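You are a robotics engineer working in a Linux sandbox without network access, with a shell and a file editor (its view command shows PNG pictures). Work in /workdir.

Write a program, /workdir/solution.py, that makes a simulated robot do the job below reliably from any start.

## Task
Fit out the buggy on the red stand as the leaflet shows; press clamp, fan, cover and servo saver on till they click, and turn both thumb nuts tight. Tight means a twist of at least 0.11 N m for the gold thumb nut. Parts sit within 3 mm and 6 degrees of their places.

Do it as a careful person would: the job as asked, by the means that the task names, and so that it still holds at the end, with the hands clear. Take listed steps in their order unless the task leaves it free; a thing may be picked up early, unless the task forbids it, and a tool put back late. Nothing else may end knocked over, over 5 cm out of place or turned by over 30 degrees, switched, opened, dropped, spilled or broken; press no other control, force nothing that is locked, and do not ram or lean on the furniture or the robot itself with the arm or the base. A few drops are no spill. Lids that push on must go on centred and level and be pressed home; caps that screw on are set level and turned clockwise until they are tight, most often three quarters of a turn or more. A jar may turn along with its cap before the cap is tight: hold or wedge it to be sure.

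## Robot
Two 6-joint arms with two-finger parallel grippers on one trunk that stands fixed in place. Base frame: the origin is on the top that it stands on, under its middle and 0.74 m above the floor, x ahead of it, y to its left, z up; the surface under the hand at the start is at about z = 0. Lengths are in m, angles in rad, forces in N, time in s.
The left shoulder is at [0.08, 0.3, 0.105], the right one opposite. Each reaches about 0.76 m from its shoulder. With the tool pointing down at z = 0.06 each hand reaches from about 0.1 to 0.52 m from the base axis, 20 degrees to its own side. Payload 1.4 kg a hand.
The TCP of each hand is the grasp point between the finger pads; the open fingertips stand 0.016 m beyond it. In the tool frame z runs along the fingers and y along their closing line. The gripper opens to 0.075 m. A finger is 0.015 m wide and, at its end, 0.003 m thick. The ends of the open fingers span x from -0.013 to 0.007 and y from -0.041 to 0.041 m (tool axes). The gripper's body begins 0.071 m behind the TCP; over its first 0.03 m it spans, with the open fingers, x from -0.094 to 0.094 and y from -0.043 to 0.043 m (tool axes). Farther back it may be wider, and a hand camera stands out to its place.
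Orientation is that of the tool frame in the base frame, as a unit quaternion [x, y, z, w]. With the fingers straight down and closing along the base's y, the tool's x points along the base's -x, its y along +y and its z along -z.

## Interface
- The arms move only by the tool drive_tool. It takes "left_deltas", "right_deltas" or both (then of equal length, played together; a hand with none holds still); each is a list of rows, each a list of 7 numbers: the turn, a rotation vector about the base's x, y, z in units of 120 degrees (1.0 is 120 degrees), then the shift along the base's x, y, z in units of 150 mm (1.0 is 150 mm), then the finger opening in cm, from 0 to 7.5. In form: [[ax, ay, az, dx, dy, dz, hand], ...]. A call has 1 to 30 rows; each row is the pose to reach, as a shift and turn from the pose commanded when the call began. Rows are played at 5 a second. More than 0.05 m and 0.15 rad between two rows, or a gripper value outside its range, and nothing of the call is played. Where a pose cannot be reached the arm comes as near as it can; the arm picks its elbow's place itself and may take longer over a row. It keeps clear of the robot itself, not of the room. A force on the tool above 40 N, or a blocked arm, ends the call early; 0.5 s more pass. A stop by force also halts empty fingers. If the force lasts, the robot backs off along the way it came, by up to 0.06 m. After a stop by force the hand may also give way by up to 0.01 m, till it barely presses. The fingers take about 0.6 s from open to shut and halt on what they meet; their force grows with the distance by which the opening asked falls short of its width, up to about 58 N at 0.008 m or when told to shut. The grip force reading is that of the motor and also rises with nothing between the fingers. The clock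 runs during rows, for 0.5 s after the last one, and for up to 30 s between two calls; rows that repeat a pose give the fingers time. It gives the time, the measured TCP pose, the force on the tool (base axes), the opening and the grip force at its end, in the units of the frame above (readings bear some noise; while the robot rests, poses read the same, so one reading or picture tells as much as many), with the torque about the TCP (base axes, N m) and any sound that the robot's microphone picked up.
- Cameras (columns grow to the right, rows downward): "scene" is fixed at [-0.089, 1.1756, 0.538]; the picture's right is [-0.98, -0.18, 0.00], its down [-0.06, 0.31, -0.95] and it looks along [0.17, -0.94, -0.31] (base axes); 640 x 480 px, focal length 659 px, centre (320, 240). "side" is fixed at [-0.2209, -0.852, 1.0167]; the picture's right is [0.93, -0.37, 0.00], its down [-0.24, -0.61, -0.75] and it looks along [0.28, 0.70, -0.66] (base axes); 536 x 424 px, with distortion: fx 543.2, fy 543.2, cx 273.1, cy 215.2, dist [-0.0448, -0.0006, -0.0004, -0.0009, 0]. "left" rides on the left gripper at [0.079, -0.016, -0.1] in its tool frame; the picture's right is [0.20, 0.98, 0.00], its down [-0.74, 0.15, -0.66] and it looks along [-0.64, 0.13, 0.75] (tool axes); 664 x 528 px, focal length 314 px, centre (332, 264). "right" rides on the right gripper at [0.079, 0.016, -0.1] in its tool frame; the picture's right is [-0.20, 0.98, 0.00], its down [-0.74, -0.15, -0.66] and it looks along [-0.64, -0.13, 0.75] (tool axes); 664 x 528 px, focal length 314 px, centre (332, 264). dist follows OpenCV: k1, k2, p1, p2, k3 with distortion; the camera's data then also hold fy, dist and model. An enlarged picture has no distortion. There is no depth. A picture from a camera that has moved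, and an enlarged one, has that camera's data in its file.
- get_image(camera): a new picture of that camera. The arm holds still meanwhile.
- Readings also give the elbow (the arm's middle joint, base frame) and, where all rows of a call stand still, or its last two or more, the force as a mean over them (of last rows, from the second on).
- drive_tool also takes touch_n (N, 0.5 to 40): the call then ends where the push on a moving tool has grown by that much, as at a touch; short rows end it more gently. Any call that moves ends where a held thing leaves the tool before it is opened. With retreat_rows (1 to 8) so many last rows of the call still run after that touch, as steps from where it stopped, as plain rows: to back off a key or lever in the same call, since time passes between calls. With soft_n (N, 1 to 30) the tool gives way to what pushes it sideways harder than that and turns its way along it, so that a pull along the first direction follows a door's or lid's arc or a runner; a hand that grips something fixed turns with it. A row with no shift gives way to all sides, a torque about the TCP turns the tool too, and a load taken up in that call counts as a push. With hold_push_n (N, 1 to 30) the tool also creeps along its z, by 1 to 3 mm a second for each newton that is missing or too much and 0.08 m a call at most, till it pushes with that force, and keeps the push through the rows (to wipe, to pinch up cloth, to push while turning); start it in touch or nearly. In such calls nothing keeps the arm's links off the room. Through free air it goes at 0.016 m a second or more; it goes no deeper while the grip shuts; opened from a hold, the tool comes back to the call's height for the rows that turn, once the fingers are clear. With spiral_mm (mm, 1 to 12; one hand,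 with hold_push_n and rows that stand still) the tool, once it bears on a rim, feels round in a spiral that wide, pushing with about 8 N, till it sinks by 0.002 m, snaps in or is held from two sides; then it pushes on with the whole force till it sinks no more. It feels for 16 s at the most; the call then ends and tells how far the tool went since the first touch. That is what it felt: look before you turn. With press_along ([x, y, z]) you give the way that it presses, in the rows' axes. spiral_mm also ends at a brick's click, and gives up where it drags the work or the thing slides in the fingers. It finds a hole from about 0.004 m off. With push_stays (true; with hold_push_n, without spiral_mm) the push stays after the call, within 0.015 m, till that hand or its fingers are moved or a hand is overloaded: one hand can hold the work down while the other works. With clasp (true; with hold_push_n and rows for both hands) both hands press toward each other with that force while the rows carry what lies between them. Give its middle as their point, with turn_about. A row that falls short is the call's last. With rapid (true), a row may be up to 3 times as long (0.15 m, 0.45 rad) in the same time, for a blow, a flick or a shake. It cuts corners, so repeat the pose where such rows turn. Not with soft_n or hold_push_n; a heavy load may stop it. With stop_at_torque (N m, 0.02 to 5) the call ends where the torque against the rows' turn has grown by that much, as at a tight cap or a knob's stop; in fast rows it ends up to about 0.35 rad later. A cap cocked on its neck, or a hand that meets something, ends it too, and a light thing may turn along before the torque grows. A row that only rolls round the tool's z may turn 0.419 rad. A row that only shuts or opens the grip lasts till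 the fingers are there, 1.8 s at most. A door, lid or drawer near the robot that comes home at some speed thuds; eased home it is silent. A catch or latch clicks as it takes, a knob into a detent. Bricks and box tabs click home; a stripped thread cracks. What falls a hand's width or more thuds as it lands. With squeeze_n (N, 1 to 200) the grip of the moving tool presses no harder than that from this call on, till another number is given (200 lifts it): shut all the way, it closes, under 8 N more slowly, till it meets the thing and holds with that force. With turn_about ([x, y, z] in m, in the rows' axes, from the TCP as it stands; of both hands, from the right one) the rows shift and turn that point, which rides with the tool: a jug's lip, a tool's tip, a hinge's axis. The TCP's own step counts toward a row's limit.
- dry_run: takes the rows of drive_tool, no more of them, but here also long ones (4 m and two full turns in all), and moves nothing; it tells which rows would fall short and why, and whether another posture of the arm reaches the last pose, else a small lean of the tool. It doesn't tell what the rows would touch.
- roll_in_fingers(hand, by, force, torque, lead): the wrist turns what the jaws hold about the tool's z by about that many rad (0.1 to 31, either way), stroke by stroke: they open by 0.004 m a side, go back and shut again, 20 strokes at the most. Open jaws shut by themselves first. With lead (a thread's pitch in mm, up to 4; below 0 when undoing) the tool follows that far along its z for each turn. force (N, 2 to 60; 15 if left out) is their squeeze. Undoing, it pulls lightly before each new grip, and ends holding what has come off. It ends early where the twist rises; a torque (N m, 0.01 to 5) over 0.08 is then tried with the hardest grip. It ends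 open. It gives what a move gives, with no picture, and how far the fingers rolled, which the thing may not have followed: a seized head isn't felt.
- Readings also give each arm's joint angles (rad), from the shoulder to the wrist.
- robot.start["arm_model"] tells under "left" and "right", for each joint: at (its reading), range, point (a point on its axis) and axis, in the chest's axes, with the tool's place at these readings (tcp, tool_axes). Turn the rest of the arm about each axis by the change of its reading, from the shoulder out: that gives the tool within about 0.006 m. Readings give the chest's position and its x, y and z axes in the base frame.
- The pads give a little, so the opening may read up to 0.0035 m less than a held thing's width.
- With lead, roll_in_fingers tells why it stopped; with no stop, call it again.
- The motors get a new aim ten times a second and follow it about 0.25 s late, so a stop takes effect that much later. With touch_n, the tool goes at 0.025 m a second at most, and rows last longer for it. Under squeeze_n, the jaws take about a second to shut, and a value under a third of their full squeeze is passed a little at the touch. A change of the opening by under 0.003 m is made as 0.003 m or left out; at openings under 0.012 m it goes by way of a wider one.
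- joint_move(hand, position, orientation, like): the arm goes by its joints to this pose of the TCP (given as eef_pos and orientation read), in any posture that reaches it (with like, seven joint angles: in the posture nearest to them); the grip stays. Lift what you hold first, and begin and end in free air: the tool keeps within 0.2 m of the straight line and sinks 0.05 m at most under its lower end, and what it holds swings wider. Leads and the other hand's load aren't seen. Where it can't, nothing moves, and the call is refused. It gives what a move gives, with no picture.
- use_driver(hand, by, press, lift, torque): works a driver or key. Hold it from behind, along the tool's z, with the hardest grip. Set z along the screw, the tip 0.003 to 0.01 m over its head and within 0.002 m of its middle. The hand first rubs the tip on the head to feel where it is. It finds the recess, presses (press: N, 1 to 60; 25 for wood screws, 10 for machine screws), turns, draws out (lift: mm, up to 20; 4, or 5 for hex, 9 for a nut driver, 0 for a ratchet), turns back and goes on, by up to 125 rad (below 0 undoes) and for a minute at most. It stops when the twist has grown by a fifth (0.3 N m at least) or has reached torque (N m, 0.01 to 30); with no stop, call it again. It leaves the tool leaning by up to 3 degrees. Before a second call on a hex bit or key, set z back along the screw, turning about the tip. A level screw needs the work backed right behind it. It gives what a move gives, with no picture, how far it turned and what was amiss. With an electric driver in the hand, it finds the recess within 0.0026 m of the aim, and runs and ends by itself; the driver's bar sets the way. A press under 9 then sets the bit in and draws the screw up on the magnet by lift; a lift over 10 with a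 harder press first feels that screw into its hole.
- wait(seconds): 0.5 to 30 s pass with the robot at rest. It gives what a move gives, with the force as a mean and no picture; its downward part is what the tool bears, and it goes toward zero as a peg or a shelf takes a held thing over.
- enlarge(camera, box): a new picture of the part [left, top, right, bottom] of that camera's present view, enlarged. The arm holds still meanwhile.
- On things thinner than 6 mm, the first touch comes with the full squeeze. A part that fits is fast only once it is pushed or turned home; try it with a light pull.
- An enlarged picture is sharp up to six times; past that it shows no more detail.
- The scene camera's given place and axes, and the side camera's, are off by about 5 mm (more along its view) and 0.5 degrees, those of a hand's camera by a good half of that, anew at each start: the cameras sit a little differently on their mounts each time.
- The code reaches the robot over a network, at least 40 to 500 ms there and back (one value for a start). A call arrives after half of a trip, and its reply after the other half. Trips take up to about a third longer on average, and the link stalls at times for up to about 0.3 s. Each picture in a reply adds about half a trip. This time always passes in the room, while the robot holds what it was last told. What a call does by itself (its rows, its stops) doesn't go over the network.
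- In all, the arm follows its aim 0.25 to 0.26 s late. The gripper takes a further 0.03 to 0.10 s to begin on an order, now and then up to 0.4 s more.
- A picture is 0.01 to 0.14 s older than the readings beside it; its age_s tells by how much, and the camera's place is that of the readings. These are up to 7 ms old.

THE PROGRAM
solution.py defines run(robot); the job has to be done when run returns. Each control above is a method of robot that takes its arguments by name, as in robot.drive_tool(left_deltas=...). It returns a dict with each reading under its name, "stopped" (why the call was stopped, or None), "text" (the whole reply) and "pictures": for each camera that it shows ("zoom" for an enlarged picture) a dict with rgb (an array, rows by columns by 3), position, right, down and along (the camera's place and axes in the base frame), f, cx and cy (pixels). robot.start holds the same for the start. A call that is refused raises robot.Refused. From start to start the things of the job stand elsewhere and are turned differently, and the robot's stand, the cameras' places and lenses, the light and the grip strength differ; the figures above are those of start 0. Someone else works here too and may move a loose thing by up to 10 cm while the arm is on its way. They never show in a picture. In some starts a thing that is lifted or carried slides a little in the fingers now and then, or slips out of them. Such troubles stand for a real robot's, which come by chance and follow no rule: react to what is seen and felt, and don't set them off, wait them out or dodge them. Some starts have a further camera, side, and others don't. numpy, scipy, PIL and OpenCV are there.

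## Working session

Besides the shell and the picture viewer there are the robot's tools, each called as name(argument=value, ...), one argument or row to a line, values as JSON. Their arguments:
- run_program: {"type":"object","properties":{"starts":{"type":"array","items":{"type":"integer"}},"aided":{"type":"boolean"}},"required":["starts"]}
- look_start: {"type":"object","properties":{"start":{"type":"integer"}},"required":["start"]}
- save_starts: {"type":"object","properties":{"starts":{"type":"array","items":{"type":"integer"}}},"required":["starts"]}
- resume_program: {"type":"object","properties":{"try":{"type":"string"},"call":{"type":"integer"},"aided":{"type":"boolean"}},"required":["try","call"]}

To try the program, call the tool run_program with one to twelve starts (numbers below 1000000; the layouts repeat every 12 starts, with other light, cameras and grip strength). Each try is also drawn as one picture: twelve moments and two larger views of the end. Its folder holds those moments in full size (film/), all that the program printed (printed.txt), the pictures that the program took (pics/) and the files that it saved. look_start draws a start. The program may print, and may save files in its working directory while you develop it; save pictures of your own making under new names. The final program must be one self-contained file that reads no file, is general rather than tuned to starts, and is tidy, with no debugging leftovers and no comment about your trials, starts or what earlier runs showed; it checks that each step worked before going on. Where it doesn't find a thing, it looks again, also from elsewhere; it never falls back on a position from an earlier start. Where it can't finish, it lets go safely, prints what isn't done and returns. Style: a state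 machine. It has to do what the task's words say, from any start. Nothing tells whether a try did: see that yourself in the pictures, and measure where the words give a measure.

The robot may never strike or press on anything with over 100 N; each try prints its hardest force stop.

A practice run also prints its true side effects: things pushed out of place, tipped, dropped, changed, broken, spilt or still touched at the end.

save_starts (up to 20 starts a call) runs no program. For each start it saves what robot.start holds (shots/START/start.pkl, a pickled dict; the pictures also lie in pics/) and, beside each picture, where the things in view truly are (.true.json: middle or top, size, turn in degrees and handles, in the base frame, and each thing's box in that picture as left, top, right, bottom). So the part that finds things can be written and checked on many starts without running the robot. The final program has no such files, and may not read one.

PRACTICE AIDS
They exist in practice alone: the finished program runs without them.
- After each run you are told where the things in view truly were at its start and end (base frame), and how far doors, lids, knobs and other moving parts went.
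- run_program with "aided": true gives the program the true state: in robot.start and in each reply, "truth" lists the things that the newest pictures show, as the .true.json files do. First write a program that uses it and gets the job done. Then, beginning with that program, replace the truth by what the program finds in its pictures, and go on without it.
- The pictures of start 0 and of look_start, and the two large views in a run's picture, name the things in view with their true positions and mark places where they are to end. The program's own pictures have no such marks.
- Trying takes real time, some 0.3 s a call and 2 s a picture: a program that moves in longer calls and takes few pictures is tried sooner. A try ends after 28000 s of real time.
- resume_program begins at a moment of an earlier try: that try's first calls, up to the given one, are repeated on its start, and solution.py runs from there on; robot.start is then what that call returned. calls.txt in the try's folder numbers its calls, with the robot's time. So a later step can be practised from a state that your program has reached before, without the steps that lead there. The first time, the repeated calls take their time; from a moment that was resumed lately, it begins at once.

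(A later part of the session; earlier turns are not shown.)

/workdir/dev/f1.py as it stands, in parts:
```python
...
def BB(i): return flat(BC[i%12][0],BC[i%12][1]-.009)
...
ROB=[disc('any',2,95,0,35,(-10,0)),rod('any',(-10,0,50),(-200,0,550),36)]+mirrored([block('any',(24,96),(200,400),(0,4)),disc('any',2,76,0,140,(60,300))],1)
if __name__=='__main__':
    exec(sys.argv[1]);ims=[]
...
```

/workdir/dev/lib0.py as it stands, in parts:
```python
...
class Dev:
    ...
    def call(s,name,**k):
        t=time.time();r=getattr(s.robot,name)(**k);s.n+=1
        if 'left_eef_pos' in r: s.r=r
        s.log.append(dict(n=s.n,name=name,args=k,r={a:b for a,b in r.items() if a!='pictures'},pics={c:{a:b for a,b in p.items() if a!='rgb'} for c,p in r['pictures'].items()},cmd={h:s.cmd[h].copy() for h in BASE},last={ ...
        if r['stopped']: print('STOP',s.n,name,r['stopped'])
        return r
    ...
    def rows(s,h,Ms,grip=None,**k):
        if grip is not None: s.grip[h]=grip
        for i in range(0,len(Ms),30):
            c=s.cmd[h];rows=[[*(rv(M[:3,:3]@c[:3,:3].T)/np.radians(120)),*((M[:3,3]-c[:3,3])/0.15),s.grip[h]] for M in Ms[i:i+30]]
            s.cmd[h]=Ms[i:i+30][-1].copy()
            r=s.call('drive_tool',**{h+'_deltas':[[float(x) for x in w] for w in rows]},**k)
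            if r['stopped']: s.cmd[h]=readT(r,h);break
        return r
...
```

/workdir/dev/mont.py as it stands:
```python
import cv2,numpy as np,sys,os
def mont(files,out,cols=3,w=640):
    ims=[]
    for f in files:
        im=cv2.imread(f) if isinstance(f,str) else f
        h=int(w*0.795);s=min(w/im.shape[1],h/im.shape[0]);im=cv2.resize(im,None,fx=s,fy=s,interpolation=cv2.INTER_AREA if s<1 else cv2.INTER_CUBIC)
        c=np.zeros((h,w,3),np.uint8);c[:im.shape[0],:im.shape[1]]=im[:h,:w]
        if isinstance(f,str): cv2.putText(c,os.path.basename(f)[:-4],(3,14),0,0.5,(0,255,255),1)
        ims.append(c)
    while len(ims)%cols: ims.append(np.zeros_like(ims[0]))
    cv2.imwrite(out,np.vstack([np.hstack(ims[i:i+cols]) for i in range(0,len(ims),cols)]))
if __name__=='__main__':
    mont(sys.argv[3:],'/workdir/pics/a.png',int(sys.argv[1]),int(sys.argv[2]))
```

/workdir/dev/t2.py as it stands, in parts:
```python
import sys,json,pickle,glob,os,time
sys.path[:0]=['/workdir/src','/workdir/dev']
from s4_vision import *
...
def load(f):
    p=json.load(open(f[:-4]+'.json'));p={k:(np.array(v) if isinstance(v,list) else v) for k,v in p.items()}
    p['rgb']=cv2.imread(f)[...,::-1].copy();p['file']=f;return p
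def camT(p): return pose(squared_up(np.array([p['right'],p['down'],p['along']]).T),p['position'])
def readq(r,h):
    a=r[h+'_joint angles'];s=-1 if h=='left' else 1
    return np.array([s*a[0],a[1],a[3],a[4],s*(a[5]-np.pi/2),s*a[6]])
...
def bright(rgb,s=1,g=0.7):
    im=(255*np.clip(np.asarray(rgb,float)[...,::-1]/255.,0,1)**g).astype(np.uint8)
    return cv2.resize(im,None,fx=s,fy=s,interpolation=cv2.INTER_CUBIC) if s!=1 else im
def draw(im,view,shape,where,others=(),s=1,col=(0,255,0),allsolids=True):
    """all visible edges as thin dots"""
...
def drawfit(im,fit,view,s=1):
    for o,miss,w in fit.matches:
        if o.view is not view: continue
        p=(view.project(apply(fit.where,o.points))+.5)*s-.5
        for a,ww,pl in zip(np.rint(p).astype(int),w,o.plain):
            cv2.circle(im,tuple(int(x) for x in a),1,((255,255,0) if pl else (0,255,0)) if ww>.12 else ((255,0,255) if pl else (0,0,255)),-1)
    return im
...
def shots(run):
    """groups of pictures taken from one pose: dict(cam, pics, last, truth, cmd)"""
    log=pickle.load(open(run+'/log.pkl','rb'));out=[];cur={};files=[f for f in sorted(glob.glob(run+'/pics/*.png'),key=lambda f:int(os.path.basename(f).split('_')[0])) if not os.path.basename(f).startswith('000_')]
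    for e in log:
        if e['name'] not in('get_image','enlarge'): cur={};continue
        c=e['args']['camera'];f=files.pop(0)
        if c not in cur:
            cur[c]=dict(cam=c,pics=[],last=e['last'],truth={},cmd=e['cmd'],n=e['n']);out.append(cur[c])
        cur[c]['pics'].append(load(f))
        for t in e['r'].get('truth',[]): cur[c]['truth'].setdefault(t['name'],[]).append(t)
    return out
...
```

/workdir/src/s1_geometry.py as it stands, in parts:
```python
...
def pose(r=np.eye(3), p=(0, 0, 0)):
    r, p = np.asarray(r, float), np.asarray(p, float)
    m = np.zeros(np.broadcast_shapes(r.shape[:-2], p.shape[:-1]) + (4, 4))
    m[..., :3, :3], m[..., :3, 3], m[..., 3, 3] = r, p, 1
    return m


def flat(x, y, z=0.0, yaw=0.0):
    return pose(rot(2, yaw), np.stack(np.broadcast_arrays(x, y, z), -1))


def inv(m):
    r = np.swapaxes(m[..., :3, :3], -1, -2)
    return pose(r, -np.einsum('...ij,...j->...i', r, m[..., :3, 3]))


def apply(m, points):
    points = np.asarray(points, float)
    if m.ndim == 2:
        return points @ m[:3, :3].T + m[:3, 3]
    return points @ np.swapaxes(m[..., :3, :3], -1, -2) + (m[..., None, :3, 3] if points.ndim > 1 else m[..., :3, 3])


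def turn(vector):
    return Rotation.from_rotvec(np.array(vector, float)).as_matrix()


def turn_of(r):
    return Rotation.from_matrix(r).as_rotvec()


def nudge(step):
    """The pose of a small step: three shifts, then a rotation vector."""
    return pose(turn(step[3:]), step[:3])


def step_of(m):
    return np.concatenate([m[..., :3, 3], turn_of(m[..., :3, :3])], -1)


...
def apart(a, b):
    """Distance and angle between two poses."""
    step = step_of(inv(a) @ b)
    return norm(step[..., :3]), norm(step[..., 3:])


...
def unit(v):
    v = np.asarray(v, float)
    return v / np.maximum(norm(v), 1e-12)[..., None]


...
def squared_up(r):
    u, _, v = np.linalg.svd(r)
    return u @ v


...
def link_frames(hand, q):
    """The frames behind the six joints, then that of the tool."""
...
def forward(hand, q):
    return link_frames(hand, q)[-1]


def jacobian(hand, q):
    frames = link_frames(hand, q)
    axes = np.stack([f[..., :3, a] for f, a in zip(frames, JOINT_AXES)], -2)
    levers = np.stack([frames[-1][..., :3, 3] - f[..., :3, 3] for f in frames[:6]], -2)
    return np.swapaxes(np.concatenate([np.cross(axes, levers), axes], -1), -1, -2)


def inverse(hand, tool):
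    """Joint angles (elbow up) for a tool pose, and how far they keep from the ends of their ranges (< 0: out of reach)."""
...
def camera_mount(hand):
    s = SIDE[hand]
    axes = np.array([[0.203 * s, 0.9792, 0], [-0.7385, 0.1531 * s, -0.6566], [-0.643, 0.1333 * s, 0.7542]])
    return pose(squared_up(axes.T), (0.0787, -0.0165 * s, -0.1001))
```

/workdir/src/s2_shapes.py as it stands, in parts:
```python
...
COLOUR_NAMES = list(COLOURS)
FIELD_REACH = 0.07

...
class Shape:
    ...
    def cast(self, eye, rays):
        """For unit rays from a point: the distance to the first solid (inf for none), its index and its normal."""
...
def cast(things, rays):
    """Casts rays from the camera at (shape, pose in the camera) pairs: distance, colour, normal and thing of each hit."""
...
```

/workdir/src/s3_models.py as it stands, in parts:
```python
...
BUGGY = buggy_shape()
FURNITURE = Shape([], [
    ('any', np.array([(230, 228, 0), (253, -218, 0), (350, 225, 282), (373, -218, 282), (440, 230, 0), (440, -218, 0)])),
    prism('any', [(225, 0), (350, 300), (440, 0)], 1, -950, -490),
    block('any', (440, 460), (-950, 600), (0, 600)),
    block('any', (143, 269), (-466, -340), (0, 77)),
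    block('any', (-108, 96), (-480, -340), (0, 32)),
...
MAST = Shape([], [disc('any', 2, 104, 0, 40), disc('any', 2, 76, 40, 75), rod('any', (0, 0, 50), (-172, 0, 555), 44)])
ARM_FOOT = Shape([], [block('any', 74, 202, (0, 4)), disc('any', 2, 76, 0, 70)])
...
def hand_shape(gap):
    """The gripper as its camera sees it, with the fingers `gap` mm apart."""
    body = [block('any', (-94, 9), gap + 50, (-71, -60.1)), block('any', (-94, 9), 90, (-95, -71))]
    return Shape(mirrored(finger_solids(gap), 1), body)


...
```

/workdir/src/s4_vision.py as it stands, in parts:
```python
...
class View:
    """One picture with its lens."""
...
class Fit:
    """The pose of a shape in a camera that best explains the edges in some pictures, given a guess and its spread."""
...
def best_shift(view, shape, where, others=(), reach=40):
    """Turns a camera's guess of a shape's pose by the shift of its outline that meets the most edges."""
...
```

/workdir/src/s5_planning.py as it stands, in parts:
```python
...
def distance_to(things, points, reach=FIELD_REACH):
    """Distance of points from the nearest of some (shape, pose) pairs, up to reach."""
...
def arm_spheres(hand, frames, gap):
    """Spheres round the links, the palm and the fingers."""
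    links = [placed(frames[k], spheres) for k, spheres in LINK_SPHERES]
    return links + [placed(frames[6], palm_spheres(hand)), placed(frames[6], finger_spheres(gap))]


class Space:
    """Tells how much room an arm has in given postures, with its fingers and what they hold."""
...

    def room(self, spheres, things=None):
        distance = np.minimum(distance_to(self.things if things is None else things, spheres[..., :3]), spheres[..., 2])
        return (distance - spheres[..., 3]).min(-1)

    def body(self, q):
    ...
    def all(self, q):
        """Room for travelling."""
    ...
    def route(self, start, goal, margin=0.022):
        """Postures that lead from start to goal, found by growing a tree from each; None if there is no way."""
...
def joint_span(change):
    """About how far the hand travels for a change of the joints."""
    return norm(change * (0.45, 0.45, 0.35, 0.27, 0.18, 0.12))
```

```bash
cd /workdir
cat > src/s6_arm.py <<'EOF'
from s5_planning import *  # DEV

# ----------------------------------------------------------------------------------------------------------------------
# An arm: its true kinematics, learnt from pictures of the buggy, its motion and its camera
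# ----------------------------------------------------------------------------------------------------------------------
OPEN = 0.075
LINK_WEIGHTS = ((1, 12.2, (0, 0, 0.132)), (2, 8.3, (-0.054, 0, 0.122)), (3, 4.5, (0, 0, 0.055)), (4, 3.4, (0, 0, 0)),
                (5, 5.4, (0.005, 0, 0.07)))
JOINT_LAG = np.array([0.004, 0.014, 0.007, 0.007, 0.010, 0.005])
JOINT_PLAY = np.array([0.002, 0.002, 0.002, 0.003, 0.003, 0.004])
ERROR_SPREAD = np.r_[0.03, 0.03, 0.012, 0.01, 0.01, 0.03, 0.001, [0.05] * 5, 0.001, 0.003, 0.003, 0.01, 0.01, 0.01]


class Trouble(Exception):
    """A step did not go as it should."""


class Link:
    """The connection to the robot, with its latest readings."""

    def __init__(self, robot):
        self.robot, self.state = robot, robot.start

    def call(self, name, **arguments):
        try:
            reply = getattr(self.robot, name)(**arguments)
        except self.robot.Refused as refusal:
            raise Trouble(f'{name} was refused: {refusal}') from None
        if 'left_eef_pos' in reply:
            self.state = reply
        return reply


def camera_of(picture):
    return pose(squared_up(np.array([picture[k] for k in ('right', 'down', 'along')]).T), picture['position'])


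def gravity_torques(frames):
    moment, weight, torques = 0, 0, []
    for k, mass, centre in reversed(LINK_WEIGHTS):
        moment, weight = moment + mass * apply(frames[k], centre), weight + mass
        lever, axis = moment - weight * frames[k][..., :3, 3], frames[k][..., :3, JOINT_AXES[k]]
        torques.append(lever[..., 0] * axis[..., 1] - lever[..., 1] * axis[..., 0])
    return np.stack([0 * torques[0]] + torques[::-1], -1)


class Sight:
    """Pictures taken from one posture, and where the camera then stood."""

    def __init__(self, arm, views, q):
        self.arm, self.views, self.q, self.gap = arm, views, q, arm.gap
        self.camera = arm.tool(q) @ arm.mount
        self.located = False

    @property
    def tool(self):
        return self.camera @ inv(self.arm.mount)

    @property
    def hand(self):
        return hand_shape(round(self.gap / MM)), inv(self.arm.mount)

    def seen(self, things):
        """(shape, pose) pairs as the camera has them, and the hand."""
        return [(shape, inv(self.camera) @ where) for shape, where in things] + [self.hand]


class Arm:
    def __init__(self, link, hand):
        self.link, self.hand = link, hand
        self.origin, self.errors = np.eye(4), np.zeros(len(ERROR_SPREAD))
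        self.covariance, self.fixes = np.diag(ERROR_SPREAD ** 2), []
        self.mount, self.gain = camera_mount(hand), np.ones(3)
        self.stated_mount = inv(forward(hand, self.q)) @ camera_of(link.state['pictures'][hand])
        self.command, self.grip = forward(hand, self.q), OPEN

    def reading(self, name):
        return np.array(self.link.state[f'{self.hand}_{name}'], float)

    @property
    def q(self):
        """The joint readings, refined by the finer reading of the tool's place."""
        a, s = self.reading('joint angles'), -SIDE[self.hand]
        q = np.array([s * a[0], a[1], a[3], a[4], s * (a[5] - np.pi / 2), s * a[6]])
        slopes = jacobian(self.hand, q)[:3]
        miss = self.reading('eef_pos') - forward(self.hand, q)[:3, 3]
        return q + slopes.T @ np.linalg.solve(slopes @ slopes.T + 0.02 * np.eye(3), miss)

    @property
    def gap(self):
        return float(self.reading('opening'))

    @property
    def base(self):
        return self.origin @ nudge(self.errors[:6])

    # Kinematics

    def bend(self, q, errors):
        """How far the true joint angles lie from their readings."""
        return errors[6:12] + errors[12:18] * gravity_torques(link_frames(self.hand, q + errors[6:12]))

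    def frames(self, q, errors=None):
        errors = self.errors if errors is None else errors
        base = self.origin @ nudge(errors[:6])
        return [base @ frame for frame in link_frames(self.hand, q + self.bend(q, errors))]

    def tool(self, q=None):
        return self.frames(self.q if q is None else q)[-1]

    def solve(self, tools):
        """The joint readings at which the tool truly has these poses, and their distance from the limits."""
        true, margin = inverse(self.hand, inv(self.base) @ tools)
        q = true - self.errors[6:12]
        for _ in range(2):
            q = true - self.bend(q, self.errors)
        return q, np.minimum(margin, np.minimum(q - LOWER, UPPER - q).min(-1))

    def misses(self, q, buggy, errors):
        """By what step the buggy, seen at these poses in the camera, lies off the world's origin."""
        return step_of(self.frames(q, errors)[-1] @ self.mount @ buggy)

    def slopes(self, q, buggy):
        here = self.misses(q, buggy, self.errors)
        steps = np.eye(len(self.errors)) * 1e-5
        return here, np.stack([(self.misses(q, buggy, self.errors + step) - here) / 1e-5 for step in steps], -1)

    @staticmethod
    def scatter(slopes):
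        """The covariance that the play in the joints leaves."""
        play = slopes[..., 6:12] * JOINT_PLAY
        return play @ np.swapaxes(play, -1, -2) + np.diag(np.square([0.0003] * 3 + [0.001] * 3))

    def doubt(self, sight):
        """The covariance of the world's pose in a sight."""
        slopes = self.slopes(sight.q, inv(sight.camera))[1]
        return slopes @ self.covariance @ slopes.T + self.scatter(slopes)

    def learn(self, q, fit):
        """Adds one sighting of the buggy and fits the arm's errors to all of them."""
        self.fixes.append((q, fit.where, fit.information))
        postures, seen, information = map(np.array, zip(*self.fixes))
        for _ in range(3):
            miss, slopes = self.slopes(postures, seen)
            weight = np.linalg.solve(np.eye(6) + information @ self.scatter(slopes), information)
            if len(self.fixes) > 4:
                weight /= 1 + np.einsum('ni,nij,nj->n', miss, weight, miss)[:, None, None] / 40
            weighted = np.swapaxes(slopes, 1, 2) @ weight
            self.covariance = np.linalg.inv((weighted @ slopes).sum(0) + np.diag(ERROR_SPREAD ** -2.0))
            self.errors -= self.covariance @ (np.einsum('nij,nj->i', weighted, miss) + self.errors / ERROR_SPREAD ** 2)

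    # Motion

    def rows(self, commands, grip=None, **options):
        """Plays joint commands, one to a row, and returns the replies' text."""
        self.grip = self.grip if grip is None else grip
        text = ''
        for first in range(0, len(commands), 30):
            tools = forward(self.hand, np.array(commands[first:first + 30]))
            turns = turn_of(tools[:, :3, :3] @ self.command[:3, :3].T) / (120 * DEG)
            shifts = (tools[:, :3, 3] - self.command[:3, 3]) / 0.15
            rows = np.c_[turns, shifts, np.full(len(tools), np.clip(self.grip, 0, OPEN) * 100)]
            reply = self.link.call('drive_tool', **{f'{self.hand}_deltas': rows.tolist()}, **options)
            self.command, text = tools[-1], text + reply['text']
            if reply['stopped']:
                self.command = forward(self.hand, self.q)
                raise Trouble(f'the {self.hand} arm stopped: {reply["stopped"]}')
        return text

    def spaced(self, commands, step=0.045):
        """Commands on the way through the given ones, close enough together for rows."""
        last, out = inverse(self.hand, self.command)[0], []
        for q in commands:
            for count in itertools.count(1):
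                way = np.linspace(last, q, count + 1)
                tools = forward(self.hand, way)
                distance, angle = apart(tools[:-1], tools[1:])
                if distance.max() < step and angle.max() < 0.14:
                    break
            out += list(way[1:])
            last = q
        return out

    def follow(self, way, step=0.045, **options):
        """Moves through postures, leading each joint by as much as its friction makes it trail."""
        way = np.array([self.q, *way])
        lead = JOINT_LAG * np.clip(np.diff(way, axis=0) / 0.003, -1, 1)
        return self.rows(self.spaced(way[1:] + lead, step), **options)

    def hold(self, rows=1, **options):
        return self.rows([inverse(self.hand, self.command)[0]] * rows, **options)

    # Pictures

    def picture(self, box=None):
        if box is None:
            return self.link.call('get_image', camera=self.hand)['pictures'][self.hand]
        return self.link.call('enlarge', camera=self.hand, box=[float(v) for v in box])['pictures']['zoom']

    def look(self, boxes=(None,)):
        pictures = [self.picture(box) for box in boxes]
        q = inverse(self.hand, camera_of(pictures[0]) @ inv(self.stated_mount))[0]
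        return Sight(self, [View(picture, self.gain) for picture in pictures], q)


LENS = np.array([332, 264, 313.8])


def box_round(points, least=2.0, most=5.0):
    """The box of a hand camera's picture that shows points given in the camera's frame, enlarged within bounds."""
    pixels = points[:, :2] / np.maximum(points[:, 2:], 0.02) * LENS[2] + LENS[:2]
    low, high = pixels.min(0), pixels.max(0)
    half = LENS[:2] / np.clip((2 * LENS[:2] / (high - low + 1)).min(), least, most)
    middle = np.clip((low + high) / 2, half, 2 * LENS[:2] - half)
    return [*(middle - half), *(middle + half)]


def cameras_facing(target, distances, elevations, azimuths, pixel=(332, 115)):
    """Camera poses, in every spin, that show the target at a given pixel."""
    distance, elevation, azimuth, spin = [
        a.ravel() for a in np.meshgrid(distances, elevations, azimuths, np.arange(24) * 15 * DEG)]
    ray = unit(np.r_[pixel - LENS[:2], LENS[2]])
    to_axis = turn(unit(np.cross(ray, Z)) * np.arccos(ray[2]))
    aim = rot(2, azimuth) @ rot(1, -np.pi / 2 - elevation)
    return pose(aim @ rot(2, spin) @ to_axis, target - distance[:, None] * aim[:, :, 2])
EOF
cat > dev/x.py <<'EOF'
"""experiment helpers on top of src"""
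import sys,os,pickle,time
sys.path[:0]=['/workdir/src','/workdir/dev']
from s6_arm import *
from f1 import BB
np.set_printoptions(precision=4,suppress=True,linewidth=170)
def start_no(): return int(os.getcwd().split('start')[-1])
class LogLink(Link):
    def __init__(s,robot): super().__init__(robot);s.log=[];s.arms={};s.npic=0
    def call(s,name,**k):
        t=time.time();r=super().call(name,**k)
        s.log.append(dict(n=len(s.log)+1,name=name,args=k,r={a:b for a,b in r.items() if a!='pictures'},cmd={h:a.command.copy() for h,a in s.arms.items()},last={a:b for a,b in s.state.items() if a not in('pictures','truth')},dt=time.time()-t))
        return r
    def save(s): pickle.dump(s.log,open('log.pkl','wb'))
def setup(robot):
    L=LogLink(robot);A={h:Arm(L,h) for h in HANDS};L.arms=A;O=inv(BB(start_no()))
    for a in A.values(): a.origin=O
    things=[(BUGGY,np.eye(4)),(FURNITURE,np.eye(4)),(MAST,O)]+[(ARM_FOOT,O@flat(.06,.3*s)) for s in(1,-1)]
    return L,A,things
def space(A,h,things,gap=OPEN,load=None):
    o=A['right' if h=='left' else 'left'];return Space(A[h],things,np.vstack(arm_spheres(o.hand,o.frames(o.q),OPEN)),gap,load)
def best_view(a,sp,cams,margin=.03,rand=None):
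    q,m=a.solve(cams@inv(a.mount));q=q[m>.06]
    if not len(q): return None
    cost=joint_span(q-a.q)+.1*q[:,4]**2 if rand is None else rand.random(len(q))
    q=q[np.argsort(cost)][:300];ok=sp.all(q)>margin
    return q[ok][0] if ok.any() else None
def go(a,sp,q,margin=.025):
    w=sp.route(a.q,q,margin)
    if w is None: print('no route');return False
    a.follow(w[1:]);return True
def mount_fit(a,sight):
    sh=hand_shape(round(sight.gap/MM));g=inv(camera_mount(a.hand))
    w=best_shift(sight.views[0],sh,g,reach=16)[0]
    f=Fit(sight.views,sh,g,[.003]*3+[.006]*3,(),(12,6,3,3),start=w);a.mount=inv(f.where);return f.score
def register(a,s,learn=True):
    g=inv(s.camera);C=a.doubt(s);o=[s.hand];best=None
    if len(a.fixes)<3:
        m=unit(apply(g,BUGGY.middle))
        c=sorted([best_shift(s.views[0],BUGGY,pose(turn(m*k*2.5*DEG))@g,o,reach=60) for k in range(-4,5)],key=lambda x:-x[1])[:3]
    else: c=[best_shift(s.views[0],BUGGY,g,o,reach=24)]
    for w,sc in c:
        f=Fit(s.views,BUGGY,g,C*9,o,(16,10,6,3,3),start=w)
        if best is None or f.score>best.score: best=f
        if f.score>.7: break
    if best.score>.6:
        if learn: a.learn(s.q,best)
        s.camera=inv(best.where);s.located=True
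    return best
EOF
cat > solution.py <<'EOF'
import sys; sys.path.insert(0,'/workdir/dev')
from x import *
def run(robot):
    L,A,things=setup(robot);f=open('out.txt','w');rng=np.random.default_rng(1);data=[]
    truth=[t for t in robot.start['truth'] if 'size' in t and not any(k in t['name'] for k in('boxed','label','chassis'))]
    O=A['left'].origin
    try:
        park={'left':np.array([.9,-.3,1.2,1.3,0,0]),'right':np.array([-.9,-.3,1.2,1.3,0,0])}
        for h in HANDS: go(A[h],space(A,h,things),park[h])
        for h in HANDS:
            a=A[h];sp=space(A,h,things)
            for k in range(26):
                if k<2: cams=cameras_facing(np.array([0,0,.05]),[.3,.33],np.radians([65,75,85]),np.radians(np.arange(0,360,30)));q=best_view(a,sp,cams,.05)
                else:
                    cams=cameras_facing(np.array([rng.uniform(-.06,.06),rng.uniform(-.1,.1),.05]),[.17,.2,.24,.3],np.radians([25,40,55,70,85]),np.radians(np.arange(0,360,30)));q=best_view(a,sp,cams,.04 if k<6 else .025,rng)
                t=time.time()
                if q is None or not go(a,sp,q): continue
                t1=time.time();s=a.look([None,[166,0,498,264]])
                if k==0: print('mount',mount_fit(a,s),file=f);s.camera=a.tool(s.q)@a.mount
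                pred=s.camera;t2=time.time();fit=register(a,s)
                print(h,k,round(fit.score,2),(step_of(inv(pred)@s.camera)*1000).round(1),'lag',((q-s.q)*1000).round(0),round(t1-t,1),round(time.time()-t2,1),file=f,flush=True)
                data.append(dict(h=h,q=s.q,where=fit.where,info=fit.information,score=fit.score,mount=a.mount,n=len(L.log),goal=q))
            print(h,a.errors*1000,file=f)
            for t in truth:
                p=apply(O,np.array(t['centre']))
                if (h=='left')!=(t['centre'][1]>-.05): continue
                for el,az in [(80,0),(45,0),(45,120),(45,240),(22,60),(22,200)]:
                    cams=cameras_facing(p,[.17,.2,.24,.28],np.radians([el-5,el,el+5]),np.radians(az+np.array([-50,-25,0,25,50])))
                    free=np.array([np.isinf(BUGGY.cast(c,unit(p+np.array([[0,0,0],[.01,.01,0],[-.01,-.01,0]])-c))[0]).all() for c in cams[::24,:3,3]]).repeat(24)
                    if not free.any(): continue
                    q=best_view(a,sp,cams[free],.035)
                    if q is None or not go(a,sp,q): continue
                    c=apply(inv(a.tool()@a.mount),p);r=max(t['size'])*.75
                    s=a.look([None,box_round(c+np.array([[r,r,0],[-r,-r,0]]),1.5,6)])
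                    data.append(dict(h=h,q=s.q,part=t,camera=s.camera,mount=a.mount,n=len(L.log)))
            go(a,sp,park[h])
    finally: L.save();pickle.dump(data,open('data.pkl','wb'))
EOF
python - <<'EOF'
import sys;sys.path.insert(0,'/workdir/dev')
import os;os.chdir('/workdir/runs/007_start3')
from x import *
class R: start=pickle.load(open('/workdir/shots/3/start.pkl','rb'))
L,A,things=setup(R);a=A['left'];sp=space(A,'left',things)
print(step_of(inv(camera_mount('left'))@a.stated_mount)*1000, a.q)
t=time.time();print(sp.all(a.q[None]),time.time()-t)
t=time.time();q=best_view(a,sp,cameras_facing(np.array([0,0,.05]),[.3,.33],np.radians([65,75,85]),np.radians(np.arange(0,360,30))),.05);print(q,time.time()-t)
c=a.tool(q)@a.mount;p=apply(inv(c),np.array([0,0,.05]));print(p[:2]/p[2]*313.8+[332,264],c[:3,3])
t=time.time();print(sp.route(a.q,q),time.time()-t);print(sp.route(a.q,np.array([.9,-.3,1.2,1.3,0,0])),a.tool(np.array([.9,-.3,1.2,1.3,0,0])))
EOF
```

```text
[ 0.154   0.4228 -0.3655 -0.356   0.1669 -1.0857] [-0.009   0.4393  1.293   1.4246  0.0118 -0.012 ]
[0.018] 0.7906641960144043
None 0.09276556968688965
[-344.8307 -182.9214] [-0.0011  0.2339  0.2256]Traceback (most recent call last):
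  File "<stdin>", line 10, in <module>
  File "/workdir/src/s5_planning.py", line 99, in route
    ends = list(zip((start, goal), self.all(np.array([start, goal]))))
                                            ~~~~~~~~^^^^^^^^^^^^^^^
ValueError: setting an array element with a sequence. The requested array has an inhomogeneous shape after 1 dimensions. The detected shape was (2,) + inhomogeneous part.
```

```bash
cd /workdir; python - <<'EOF'
s=open('src/s5_planning.py').read()
s=s.replace('''        distance = np.minimum(distance_to(self.things if things is None else things, spheres[..., :3]), spheres[..., 2])
        return (distance - spheres[..., 3]).min(-1)
''','''        distance = distance_to(self.things, spheres[..., :3])
        distance[distance > 0.99 * FIELD_REACH] = 1
        return (np.minimum(distance, spheres[..., 2]) - spheres[..., 3]).min(-1)
''').replace("def room(self, spheres, things=None):","def room(self, spheres):")
open('src/s5_planning.py','w').write(s)
EOF
sed -i 's/FIELD_REACH = 0.07/FIELD_REACH = 0.08/' src/s2_shapes.py
python - <<'EOF'
import sys;sys.path.insert(0,'/workdir/dev')
import os;os.chdir('/workdir/runs/007_start3')
from x import *
class R: start=pickle.load(open('/workdir/shots/3/start.pkl','rb'))
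L,A,things=setup(R);a=A['left'];sp=space(A,'left',things)
t=time.time();print(sp.all(a.q[None]),time.time()-t)
t=time.time();q=best_view(a,sp,cameras_facing(np.array([0,0,.05]),[.3,.33],np.radians([65,75,85]),np.radians(np.arange(0,360,30))),.05);print(q,time.time()-t)
c=a.tool(q)@a.mount;p=apply(inv(c),np.array([0,0,.05]));print(p[:2]/p[2]*313.8+[332,264],c[:3,3])
t=time.time();print(sp.route(a.q,q),time.time()-t);print(sp.route(a.q,np.array([.9,-.3,1.2,1.3,0,0])),a.tool(np.array([.9,-.3,1.2,1.3,0,0])))
EOF
```

```text
[0.0533] 1.1585824489593506
[-0.2292  0.113   1.4588  1.4707  0.4518 -1.0632] 0.0952920913696289
[332. 115.] [-0.0388  0.0672  0.3398]
[array([-0.009 ,  0.4393,  1.293 ,  1.4246,  0.0118, -0.012 ]), array([-0.2292,  0.113 ,  1.4588,  1.4707,  0.4518, -1.0632])] 0.011886119842529297
[array([-0.009 ,  0.4393,  1.293 ,  1.4246,  0.0118, -0.012 ]), array([ 0.9, -0.3,  1.2,  1.3,  0. ,  0. ])] [[-0.3658 -0.7833  0.5026 -0.0953]
 [-0.461   0.6216  0.6333  0.4626]
 [-0.8085  0.     -0.5885  0.3795]
 [ 0.      0.      0.      1.    ]]
```

run_program(
  starts=[3],
  aided=true,
)

```text
start 3: the program ran to its end; ended at 473 s after 298 calls; force stops 0; side effects: none; picture: runs/008_start3/film.png
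truly, at the start (base frame, m): silver buggy motor middle [0.49, 0.076, 0.018], turned -179.0 degrees; orange speed controller middle [0.362, 0.163, 0.012], turned -133.0 degrees; purple receiver middle [0.412, 0.23, 0.008], turned -97.0 degrees; red banded servo middle [0.209, 0.221, 0.021], turned -179.0 degrees; long stick pack middle [0.348, -0.134, 0.012], turned 48.0 degrees; blue battery strap middle [0.199, -0.113, 0.007], turned 98.0 degrees; red finned motor clamp middle [0.606, -0.146, 0.013], turned 64.0 degrees; black cooling fan middle [0.482, 0.179, 0.006], turned -144.0 degrees; clear receiver cover middle [0.111, 0.157, 0.01], turned 55.0 degrees; white servo saver middle [0.146, 0.067, 0.006], turned 165.0 degrees; gold thumb nut middle [0.423, 0.015, 0.006], turned 0.0 degrees; gold thumb nut middle [0.463, -0.11, 0.006], turned -52.0 degrees; boxed shocks middle [0.342, -0.32, 0.011], turned -90.0 degrees; club address label middle [0.5, -0.358, 0.075], turned -90.0 degrees; front right buggy wheel middle [0.407, 0.175, 0.062], turned to -0.0 degrees (shut 0.0, open 360.0); boxed bearings middle [0.392, -0.398, 0.012], turned -90.0 degrees
truly, at the end (base frame, m): silver buggy motor middle [0.49, 0.076, 0.018], turned -179.0 degrees; orange speed controller middle [0.362, 0.163, 0.012], turned -133.0 degrees; purple receiver middle [0.412, 0.23, 0.008], turned -97.0 degrees; red banded servo middle [0.209, 0.221, 0.021], turned -179.0 degrees; long stick pack middle [0.348, -0.134, 0.012], turned 48.0 degrees; blue battery strap middle [0.199, -0.113, 0.007], turned 98.0 degrees; red finned motor clamp middle [0.606, -0.146, 0.013], turned 64.0 degrees; black cooling fan middle [0.482, 0.179, 0.006], turned -144.0 degrees; clear receiver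 cover middle [0.111, 0.157, 0.01], turned 55.0 degrees; white servo saver middle [0.146, 0.067, 0.006], turned 165.0 degrees; gold thumb nut middle [0.423, 0.015, 0.006], turned 0.0 degrees; gold thumb nut middle [0.463, -0.11, 0.006], turned -52.0 degrees; brown spares carton left bottom flap middle [0.25, -0.535, 0.008], turned to 0.0 degrees (shut 90.0, open 0.0); brown spares carton front bottom flap middle [0.246, -0.565, 0.002], turned to 0.0 degrees (shut 90.0, open 0.0); boxed servo middle [0.242, -0.398, 0.013], turned -90.0 degrees; brown spares carton left wall middle [0.332, -0.535, 0.008], turned to 2.0 degrees (shut 90.0, open 0.0)
truly, parts that move: front right buggy wheel turns from 0 (shut) to 360 (open) degrees: -0 at the start, -0 to -0 on the way, -0 at the end; brown spares carton left bottom flap turns from 90 (shut) to 0 (open) degrees: 0 at the start, 0 to 0 on the way, 0 at the end; brown spares carton front bottom flap turns from 90 (shut) to 0 (open) degrees: 0 at the start, 0 to 0 on the way, 0 at the end; brown spares carton left wall turns from 90 (shut) to 0 (open) degrees: 2 at the start, 2 to 2 on the way, 2 at the end; front left buggy wheel turns from 0 (shut) to 360 (open) degrees: -0 at the start, -0 to -0 on the way, -0 at the end; rear left buggy wheel turns from 0 (shut) to 360 (open) degrees: -0 at the start, -0 to -0 on the way, -0 at the end; rear right buggy wheel turns from 0 (shut) to 360 (open) degrees: -0 at the start, -0 to -0 on the way, -0 at the end
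```

```bash
cd /workdir; cat runs/008_start3/out.txt
```

```text
mount 0.699032524132116
left 0 0.86 [ 14.5  -4.6  -2.3 -42.2 -91.4  -4.8] lag [ 5. -3.  2. -1.  5.  2.] 0.8 1.8
left 1 0.85 [ 0.7 -0.7  1.   0.6  1.6  0.6] lag [ 6. -3.  2. -4. -1.  2.] 0.6 2.7
left 2 0.81 [-4.6  3.6  1.4  3.4  1.4 -4.6] lag [-0. -5. -1.  3. -0. -1.] 1.8 2.6
left 3 0.77 [-1.6  0.3 -1.4  9.2 -3.8  3. ] lag [-2.  2.  3. -6. -3. -1.] 1.3 1.0
left 4 0.7 [-1.5 -0.2  0.9 -7.7  0.7  2.7] lag [-4.  3.  5. 21. -3.  1.] 0.7 1.7
left 5 0.8 [-0.1  0.5 -1.6  1.9  3.2  1.9] lag [  0.   2. -14. -10.  -2.  -2.] 0.7 1.0
left 6 0.82 [-7.3 -2.7  1.  -3.3 11.4 -3.1] lag [ -8.  10.   4.  20.  -0. -26.] 1.2 1.3
left 7 0.84 [-4.5  1.  -4.3  1.5  3.8  1.3] lag [ -1.  -7.   6. -11.  -6.  12.] 0.8 1.4
left 8 0.69 [-0.5  2.5  3.4 -4.3  0.9 -8.2] lag [ 16.  -9.   9. -10.  27.   3.] 2.6 1.4
left 9 0.72 [-0.9 -0.4  0.  -1.7 -0.6  0.5] lag [-0.  9. -2.  2. -1.  2.] 1.4 1.0
left 10 0.75 [ 1.3  1.7 -0.1  1.2 -1.7 -0.8] lag [ 2. -2. -3. -3.  3.  2.] 0.9 1.0
left 11 0.72 [-0.6  1.3 -0.   2.8  2.4  3.9] lag [ -0.   2.  -7.  10.   2. -11.] 1.0 1.0
left 12 0.71 [ 0.   1.5  0.3  3.8  0.5 -3.2] lag [-1.  5. -4.  2.  0.  2.] 1.2 1.3
left 13 0.75 [-1.3 -0.6  1.1 -6.1  2.1 -3.9] lag [ 4. 11. -0. 10. -0.  1.] 0.7 1.1
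left 14 0.74 [-0.4 -0.9 -0.4 -1.7 -2.9  7.6] lag [-0. -1. -7.  5.  2. -2.] 1.4 0.7
left 15 0.76 [ 0.7  2.1 -0.5  2.5 -2.5 -2.6] lag [ 1. -5. -3.  2.  1. -4.] 0.9 1.4
left 16 0.83 [-1.1  0.9  1.1  1.9  0.1 -2.3] lag [-3.  8.  4. 24. -2. -7.] 2.2 1.3
left 17 0.57 [-0.  0.  0.  0.  0.  0.] lag [ -2. -13.   2.   9.  -5.   2.] 2.0 1.4
left 18 0.82 [ 0.6  1.   1.5 -1.5 -2.  -4.5] lag [-2. -6. -4. -5. -4. -9.] 1.3 1.1
left 19 0.63 [ 0.8 -1.3  1.   1.3 -6.   6.6] lag [ 2. -4.  4.  2.  3.  2.] 0.9 0.6
left 20 0.88 [-0.8  1.2  0.6 -0.2  0.   0.1] lag [ 4. -7. -5.  4.  2. -3.] 0.5 0.8
left 21 0.74 [ 0.3  1.3  0.1  0.5  2.3 -0.5] lag [ 0. -3.  1. -6. -2.  2.] 0.9 1.3
left 22 0.8 [-0.7  1.5 -0.2  8.2 -0.  -3.9] lag [ 1. 14. -6. 14.  1. -3.] 0.9 1.1
left 23 0.74 [-1.5 -1.   0.   1.6  1.3 -1.6] lag [ 2. -7.  0. -4.  1.  3.] 1.3 0.6
left 24 0.83 [ 1.1  0.4 -0.2 -0.9 -7.  -2.1] lag [ 5.  6. -5.  8.  2.  6.] 0.8 0.7
left 25 0.48 [-0.  0.  0.  0.  0.  0.] lag [ 4. 23. -2. 25.  1. 35.] 1.2 1.0
left [ -20.312     1.4573    2.0152    0.8213  -12.9848    2.9633   -0.0035   10.2472   11.507  -100.6347    2.6514    2.3662    0.        0.3239   -1.3678    6.1614
   14.1419    2.6564]
mount 0.5593472577004422
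right 0 0.84 [ -0.2  -2.5   3.  -26.8  -5.   55.2] lag [  4.  -4.   2. -10.  -0.   9.] 1.0 1.8
right 1 0.84 [-0.6 -1.8  0.6 -1.8 -2.  -4.8] lag [  2.   0. -16.   9.   2.  -5.] 0.6 1.4
right 2 0.88 [  7.2   9.4   3.2   8.3 -31.7  -4.8] lag [-1. -4. -3.  2.  1. -1.] 2.6 2.0
right 3 0.53 [0. 0. 0. 0. 0. 0.] lag [-1.  7. -2.  9.  1. -6.] 1.2 1.8
right 4 0.74 [ 0.5  3.6 -0.4 12.7 -4.9 -0.2] lag [-3. -5. -6.  3. -1.  2.] 0.7 1.5
right 5 0.9 [ 1.9  1.9  0.7  5.9 -4.3 -0.5] lag [ 0.  4.  1. -5. -5. -0.] 1.8 0.9
right 6 0.82 [-1.8  0.  -1.1  4.2  2.7 -5. ] lag [ 2. -5. -5.  4. -2.  2.] 0.6 0.7
right 7 0.77 [ 0.   2.9  0.1  6.6 -6.5 -1.3] lag [  0. -10.   9.  -8.  -6.  -4.] 1.0 1.3
right 8 0.74 [-0.4  2.4  2.7  7.4  1.6  1.4] lag [-2.  4.  2. -4. -2. -2.] 1.3 1.3
right 9 0.86 [-0.3 -0.   0.7  3.3  0.5 -6.1] lag [  2.   4. -13.   8.  -1.  -1.] 2.1 0.8
right 10 0.71 [ 2.6  2.6  0.1  9.8 -4.4 -4.5] lag [ 3. -1.  1. -0. -2. -5.] 1.1 1.4
right 11 0.72 [ 0.8  1.5 -0.1  4.2 -1.5  2.2] lag [-0. -1. -8.  7.  2.  1.] 0.8 1.4
right 12 0.8 [-0.6  0.2 -0.4  1.7  7.  -3. ] lag [-3. -9.  7. -2. -2. -1.] 1.4 0.5
right 13 0.73 [ 0.7  1.8 -0.4  6.3 -4.7 -2.8] lag [-1.  0.  7. -8.  0. -7.] 2.0 1.0
right 14 0.82 [ 2.1 -0.1  0.8 -2.7 -6.2  2.3] lag [ -1.   2. -12.   7.  -3.  -1.] 0.9 0.9
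right 15 0.75 [  1.4   0.    0.    4.5  -4.7 -11.6] lag [ 1.  1.  1.  2.  1. -1.] 2.0 1.0
right 16 0.84 [ 0.3  1.3  0.   1.9 -0.5  0.1] lag [ 2.  9. -7.  4. -5.  1.] 0.8 1.1
right 17 0.88 [ 1.3  0.2 -0.2 -2.5 -8.5 -0.3] lag [-0. -4. -2.  2. -1. -4.] 2.6 1.1
right 18 0.74 [ 0.7  2.3 -0.8 12.4  6.7  0.5] lag [ 2.  2. -3. -2.  0.  4.] 1.2 1.4
right 19 0.75 [ 0.8  0.5  1.5  4.1 -1.2 -5.7] lag [-1.  5.  4.  0.  1.  1.] 0.9 1.8
right 20 0.76 [ 1.3 -1.1 -0.3 -1.1 -7.2  3.7] lag [ 2. -6. -5.  5.  0. -4.] 1.3 0.7
right 21 0.83 [ 0.5  2.7  0.2 11.8 -1.3 -3.5] lag [-1. -7. -2.  0. -1. -1.] 1.8 1.1
right 22 0.69 [ 0.2 -0.5  0.8  4.2 -0.7 -6.6] lag [ 2. -6. -5. 12.  6. -4.] 0.9 1.5
right 23 0.71 [ 0.3  0.   0.4  4.4  2.7 -6.8] lag [ -1.   0. -10.   5.  -2.  -1.] 0.9 0.8
right 24 0.71 [ 0.5  2.4 -0.   7.3 -8.9 -2.7] lag [ 2.  1.  2. -1.  0. -3.] 1.4 1.5
right 25 0.78 [ 0.9  0.4  0.1 -0.6 -7.4  0.7] lag [ 1. -6. -5.  6.  1. -1.] 0.9 1.0
right [-12.0225  -2.616   -5.3619  -1.3754 -10.1172  14.2309   0.0201  11.829  -16.8658 -11.6643  40.6504  76.6602   0.       0.145   -2.0032   8.5325  -2.7006   3.6585]
```

```bash
cd /workdir
cat > dev/e4.py <<'EOF'
from x import *
from scipy.optimize import least_squares
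np.set_printoptions(formatter={'float':lambda x:f'{x:6.1f}'},linewidth=190)
run=sys.argv[1];D=pickle.load(open(run+'/data.pkl','rb'));O=inv(BB(int(run.split('start')[-1])))
for h in HANDS:
    S=[d for d in D if d['h']==h and d.get('score',0)>.65]
    Q=np.array([d['q'] for d in S]);C=np.array([inv(d['where']) for d in S]);M=S[0]['mount']
    allq=[d['q'] for d in D if d['h']==h and 'score' in d];idx=[i for i,d in enumerate([d for d in D if d['h']==h and 'score' in d]) if d['score']>.65]
    Dir=np.sign(np.diff(np.array([allq[0]]+allq),axis=0))[idx]
    print(h,'finger mount',step_of(inv(camera_mount(h))@M)*1000)
    def res(x,full=False):
        G=gravity_torques(link_frames(h,Q+x[:6]))
        q=Q+x[:6]+G*x[12:18]+x[24:30]*Dir+x[30:36]*np.tanh(G/.05)+x[36:42]*Q
        F=link_frames(h,q)
        tool=F[-1]
        e=step_of(inv(O@nudge(x[18:24])@tool@M@nudge(x[6:12]))@C)
        if full: return e
        return np.r_[(e/([.0007]*3+[.003]*3)).ravel(),x/sd]
    z=[1e-6]*6;off=[.05]*6;mt=[.003]*3+[.01]*3;gr=[.01]*6;bs=[.02]*3+[.02]*3
    for name,sd in [('off+base',off+z+z+bs+z+z+z),('+grav',off+z+gr+bs+z+z+z),('+mount',off+mt+gr+bs+z+z+z),('nobase',off+mt+gr+z+z+z+z),('+dir',off+mt+gr+bs+gr+z+z),('+sign g',off+mt+gr+bs+z+gr+z),('+scale',off+mt+gr+bs+z+z+gr),('all',off+mt+gr+bs+gr+gr+gr)]:
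        sd=np.array(sd);r=least_squares(res,np.zeros(42),x_scale=sd);e=res(r.x,True)
        print(name,'rms',np.sqrt((e**2).mean(0))*1000,round(r.cost))
        if name in('+mount','all'):
            for k,n in enumerate('off mount grav base dir signg scale'.split()):
                if sd[6*k]>1e-5: print('      ',n.ljust(6),r.x[6*k:6*k+6]*1000)
EOF
python dev/e4.py runs/008_start3
```

```text
left finger mount [   1.5   -0.7    6.1   -2.9   -0.5   -0.9]
off+base rms [   1.0    1.2    0.9    3.1    2.4    3.3] 111
+grav rms [   0.9    1.1    0.9    3.0    2.4    3.1] 103
+mount rms [   0.7    0.5    0.6    2.6    2.1    3.2] 57
       off    [  -1.2   -3.7   -2.7  -97.5    1.2    3.4]
       mount  [  -0.4    2.5   -0.7    1.1   -1.3   -0.5]
       grav   [   0.0    0.7    2.8    1.1    7.1    0.7]
       base   [ -18.9   -0.1   -0.6    3.0   -8.3    5.5]
nobase rms [   5.6    4.9    3.4   12.8   16.5   14.1] 2395
+dir rms [   0.6    0.5    0.6    2.5    1.9    3.0] 51
+sign g rms [   0.7    0.5    0.6    2.6    2.2    3.2] 57
+scale rms [   0.6    0.4    0.6    2.5    2.2    3.0] 51
all rms [   0.6    0.4    0.5    2.4    1.9    2.5] 44
       off    [  -4.6   -6.1    3.8  -92.5    0.1    2.2]
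       mount  [  -0.5    3.0   -0.9    0.1   -1.8   -0.9]
       grav   [  -0.0    1.6    3.1   -1.3    4.0    0.2]
       base   [ -18.4   -0.4   -0.6    0.5  -10.7    4.8]
       dir    [  -0.8   -0.4   -0.3   -0.1   -1.5   -2.0]
       signg  [   0.0    0.0    0.5    1.0   -0.2    3.8]
       scale  [  -3.9   -7.1   -4.0   -3.8   -3.0    3.1]
right finger mount [  -1.0   -1.3   -0.3    1.0    5.6    3.6]
off+base rms [   0.8    1.2    0.8    6.4    4.0    3.5] 169
+grav rms [   0.8    1.2    0.8    6.0    3.6    3.7] 160
+mount rms [   0.7    0.6    0.5    2.0    2.5    2.5] 52
       off    [  13.3   -1.3    0.8  -22.2   38.7   74.3]
       mount  [   0.9    1.0    0.8    7.8   -3.9   -0.8]
       grav   [  -0.0    0.5   -2.7    9.6   15.3    0.8]
       base   [  -7.9   -1.6   -3.5   -3.6   -6.8   -0.3]
nobase rms [   1.5    1.8    2.3    6.0    5.5    5.2] 416
+dir rms [   0.4    0.4    0.4    1.7    1.9    1.3] 30
+sign g rms [   0.7    0.6    0.5    1.7    2.2    2.6] 48
+scale rms [   0.6    0.6    0.4    2.1    2.3    2.0] 46
all rms [   0.4    0.4    0.4    1.4    1.6    1.3] 24
       off    [  12.7   -0.0    0.7  -27.9   38.4   73.9]
       mount  [   0.9    1.9    0.5    7.1   -4.2   -1.0]
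       grav   [   0.0    0.3    0.5    7.7    0.5   -0.2]
       base   [  -7.5   -0.7   -2.6   -2.0   -8.4   -0.3]
       dir    [  -3.0   -0.3   -0.3   -0.7   -0.5   -0.3]
       signg  [  -0.0   -0.1   -0.0    1.6    3.0   -3.4]
       scale  [   0.4   -0.4   -4.8   -0.4   -1.1   -0.2]
```

```bash
cd /workdir; cat >> dev/x.py <<'EOF'
from t2 import load,bright,draw,drawfit,ortho,mont,bundle,mk
import glob
def sights(run):
    """data.pkl entries with their pictures"""
    log=pickle.load(open(run+'/log.pkl','rb'));D=pickle.load(open(run+'/data.pkl','rb'))
    files=[f for f in sorted(glob.glob(run+'/pics/*.png'),key=lambda f:int(os.path.basename(f).split('_')[0])) if not os.path.basename(f).startswith('000_')]
    of={e['n']:files.pop(0) for e in log if e['name'] in('get_image','enlarge')}
    for d in D:
        n=d['n'];d['files']=[]
        while n in of: d['files'].insert(0,of[n]);n-=1
        d['last']=log[d['n']-1]['last']
    return D
EOF
cat > dev/h2.py <<'EOF'
from x import *
np.set_printoptions(formatter={'float':lambda x:f'{x:6.1f}'},linewidth=190)
D=sights('runs/008_start3');ims=[]
for h in HANDS:
    S=[d for d in D if d['h']==h and 'score' in d][::3];g=inv(camera_mount(h));sh=hand_shape(75);fits=[]
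    for d in S:
        V=[View(load(f)) for f in d['files']]
        w=best_shift(V[0],sh,g,reach=16)[0]
        f=Fit(V,sh,g,[.003]*3+[.006]*3,(),(12,6,3,3),start=w);print(h,round(f.score,2),step_of(inv(camera_mount(h))@inv(f.where))*1000,'tool',step_of(inv(g)@f.where)*1000,np.sqrt(np.diag(np.linalg.inv(f.information+np.eye(6))))*1000);fits.append((f.score,V,f))
    _,V,f=max(fits,key=lambda x:x[0])
    ims+=[drawfit(bright(V[0].rgb,1.45),f,V[0],1.45),draw(bright(V[0].rgb,1.45),V[0],sh,f.where,s=1.45)]
mont(ims,'pics/a.png',2,960)
EOF
python dev/h2.py
```

```text
left 0.7 [   1.5   -0.7    6.1   -2.9   -0.5   -0.9] tool [   3.4   -2.2   -4.8   -0.3    3.1    0.3] [   0.2    0.1    0.4    2.9    4.0    4.5]
left 0.75 [   1.7   -0.8    6.1   -3.0   -2.3   -2.7] tool [   3.4   -2.1   -4.9   -2.8    3.6    0.6] [   0.1    0.2    0.3    3.5    3.1    5.8]
left 0.81 [   2.1   -0.8    6.4   -1.8   -4.4   -0.2] tool [   3.4   -2.3   -5.2   -3.0    2.5   -2.8] [   0.1    0.1    0.2    2.2    2.9    3.6]
left 0.78 [   2.1   -0.7    6.0   -3.5   -5.3   -0.8] tool [   3.4   -2.2   -4.8   -3.7    4.4   -2.9] [   0.1    0.1    0.3    2.7    3.1    3.5]
left 0.48 [   0.6   -0.2    1.1   -4.3   -4.0   -4.6] tool [   0.9   -0.2   -0.6   -5.1    5.4    0.8] [   0.2    0.2    0.3    6.4    5.5    9.0]
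left 0.41 [   3.0    0.7    0.7   -0.6   -0.0    1.3] tool [   0.5   -3.1   -0.0    0.9    0.4   -1.0] [   0.4    0.2    0.8    5.5    9.4    5.5]
left 0.52 [   2.3    0.7    1.8   -0.6    3.1    5.9] tool [   1.2   -3.0   -0.9    6.3   -0.7   -2.4] [   0.2    0.1    0.6    3.4    4.6    5.4]
left 0.38 [  -0.9   -0.1   -1.6   -4.6    0.9   -4.5] tool [  -0.5    0.9    1.5   -1.3    5.0    3.9] [   0.2    0.1    0.4    6.0    7.2    6.3]
left 0.82 [   1.7   -0.7    6.4   -1.8   -1.8   -1.2] tool [   3.4   -2.2   -5.1   -1.7    2.2   -0.3] [   0.1    0.1    0.2    2.8    3.0    4.2]
right 0.56 [  -1.0   -1.3   -0.3    1.0    5.6    3.6] tool [  -1.3    0.0   -0.7    6.6    0.3    1.0] [   0.2    0.2    0.3    4.4    5.3    7.4]
right 0.76 [  -0.2   -1.6    0.4   -0.4   -0.3    3.7] tool [  -1.0    0.1   -1.3    2.1    0.8   -3.0] [   0.1    0.1    0.3    3.9    3.9    5.8]
right 0.67 [  -0.5   -1.7    0.4   -0.2    2.1    6.0] tool [  -1.1    0.0   -1.4    5.4    1.3   -3.2] [   0.2    0.1    0.4    3.1    3.5    5.1]
right 0.83 [  -1.1   -1.8    0.3   -1.2    5.5    2.6] tool [  -1.1    0.2   -1.3    5.5    2.4    1.6] [   0.1    0.1    0.2    2.9    3.0    4.9]
right 0.64 [  -0.9   -1.7    0.3    0.8    5.3    6.2] tool [  -1.2   -0.0   -1.4    8.1    0.9   -1.1] [   0.1    0.1    0.3    2.8    3.9    4.5]
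right 0.82 [  -0.5   -1.2    0.1    2.2    2.0    1.5] tool [  -1.1    0.1   -1.1    2.8   -1.7    0.2] [   0.1    0.1    0.3    2.9    3.6    4.1]
right 0.6 [  -0.6   -1.5    0.5    1.6    2.2    2.5] tool [  -1.0    0.1   -1.5    3.5   -0.9   -0.4] [   0.2    0.2    0.3    5.0    4.6    7.2]
right 0.64 [  -0.7   -1.6    0.1   -0.2    2.9    4.4] tool [  -1.1    0.1   -1.1    4.9    1.3   -1.4] [   0.1    0.1    0.3    3.1    3.7    5.4]
right 0.69 [  -1.0   -1.3    0.3    2.5    4.5    0.9] tool [  -1.1    0.2   -1.3    4.3   -1.6    2.3] [   0.2    0.2    0.4    4.5    4.4    7.1]
```

```bash
cd /workdir; cat > dev/p0.py <<'EOF'
from x import *
D=[d for d in sights('runs/008_start3') if 'part' in d]
if __name__=='__main__':
    ims=[]
    for i,d in enumerate(D):
        if any(k in d['part']['name'] for k in sys.argv[1].split(',')):
            im=bright(load(d['files'][1])['rgb']);cv2.putText(im,str(i),(5,30),0,1,(0,255,255),2);ims.append(im)
    print(len(ims));mont(ims,'pics/a.png',int(sys.argv[2]),1920//int(sys.argv[2]))
EOF
python dev/p0.py "silver,orange,purple,banded" 5
```

```text
15
```

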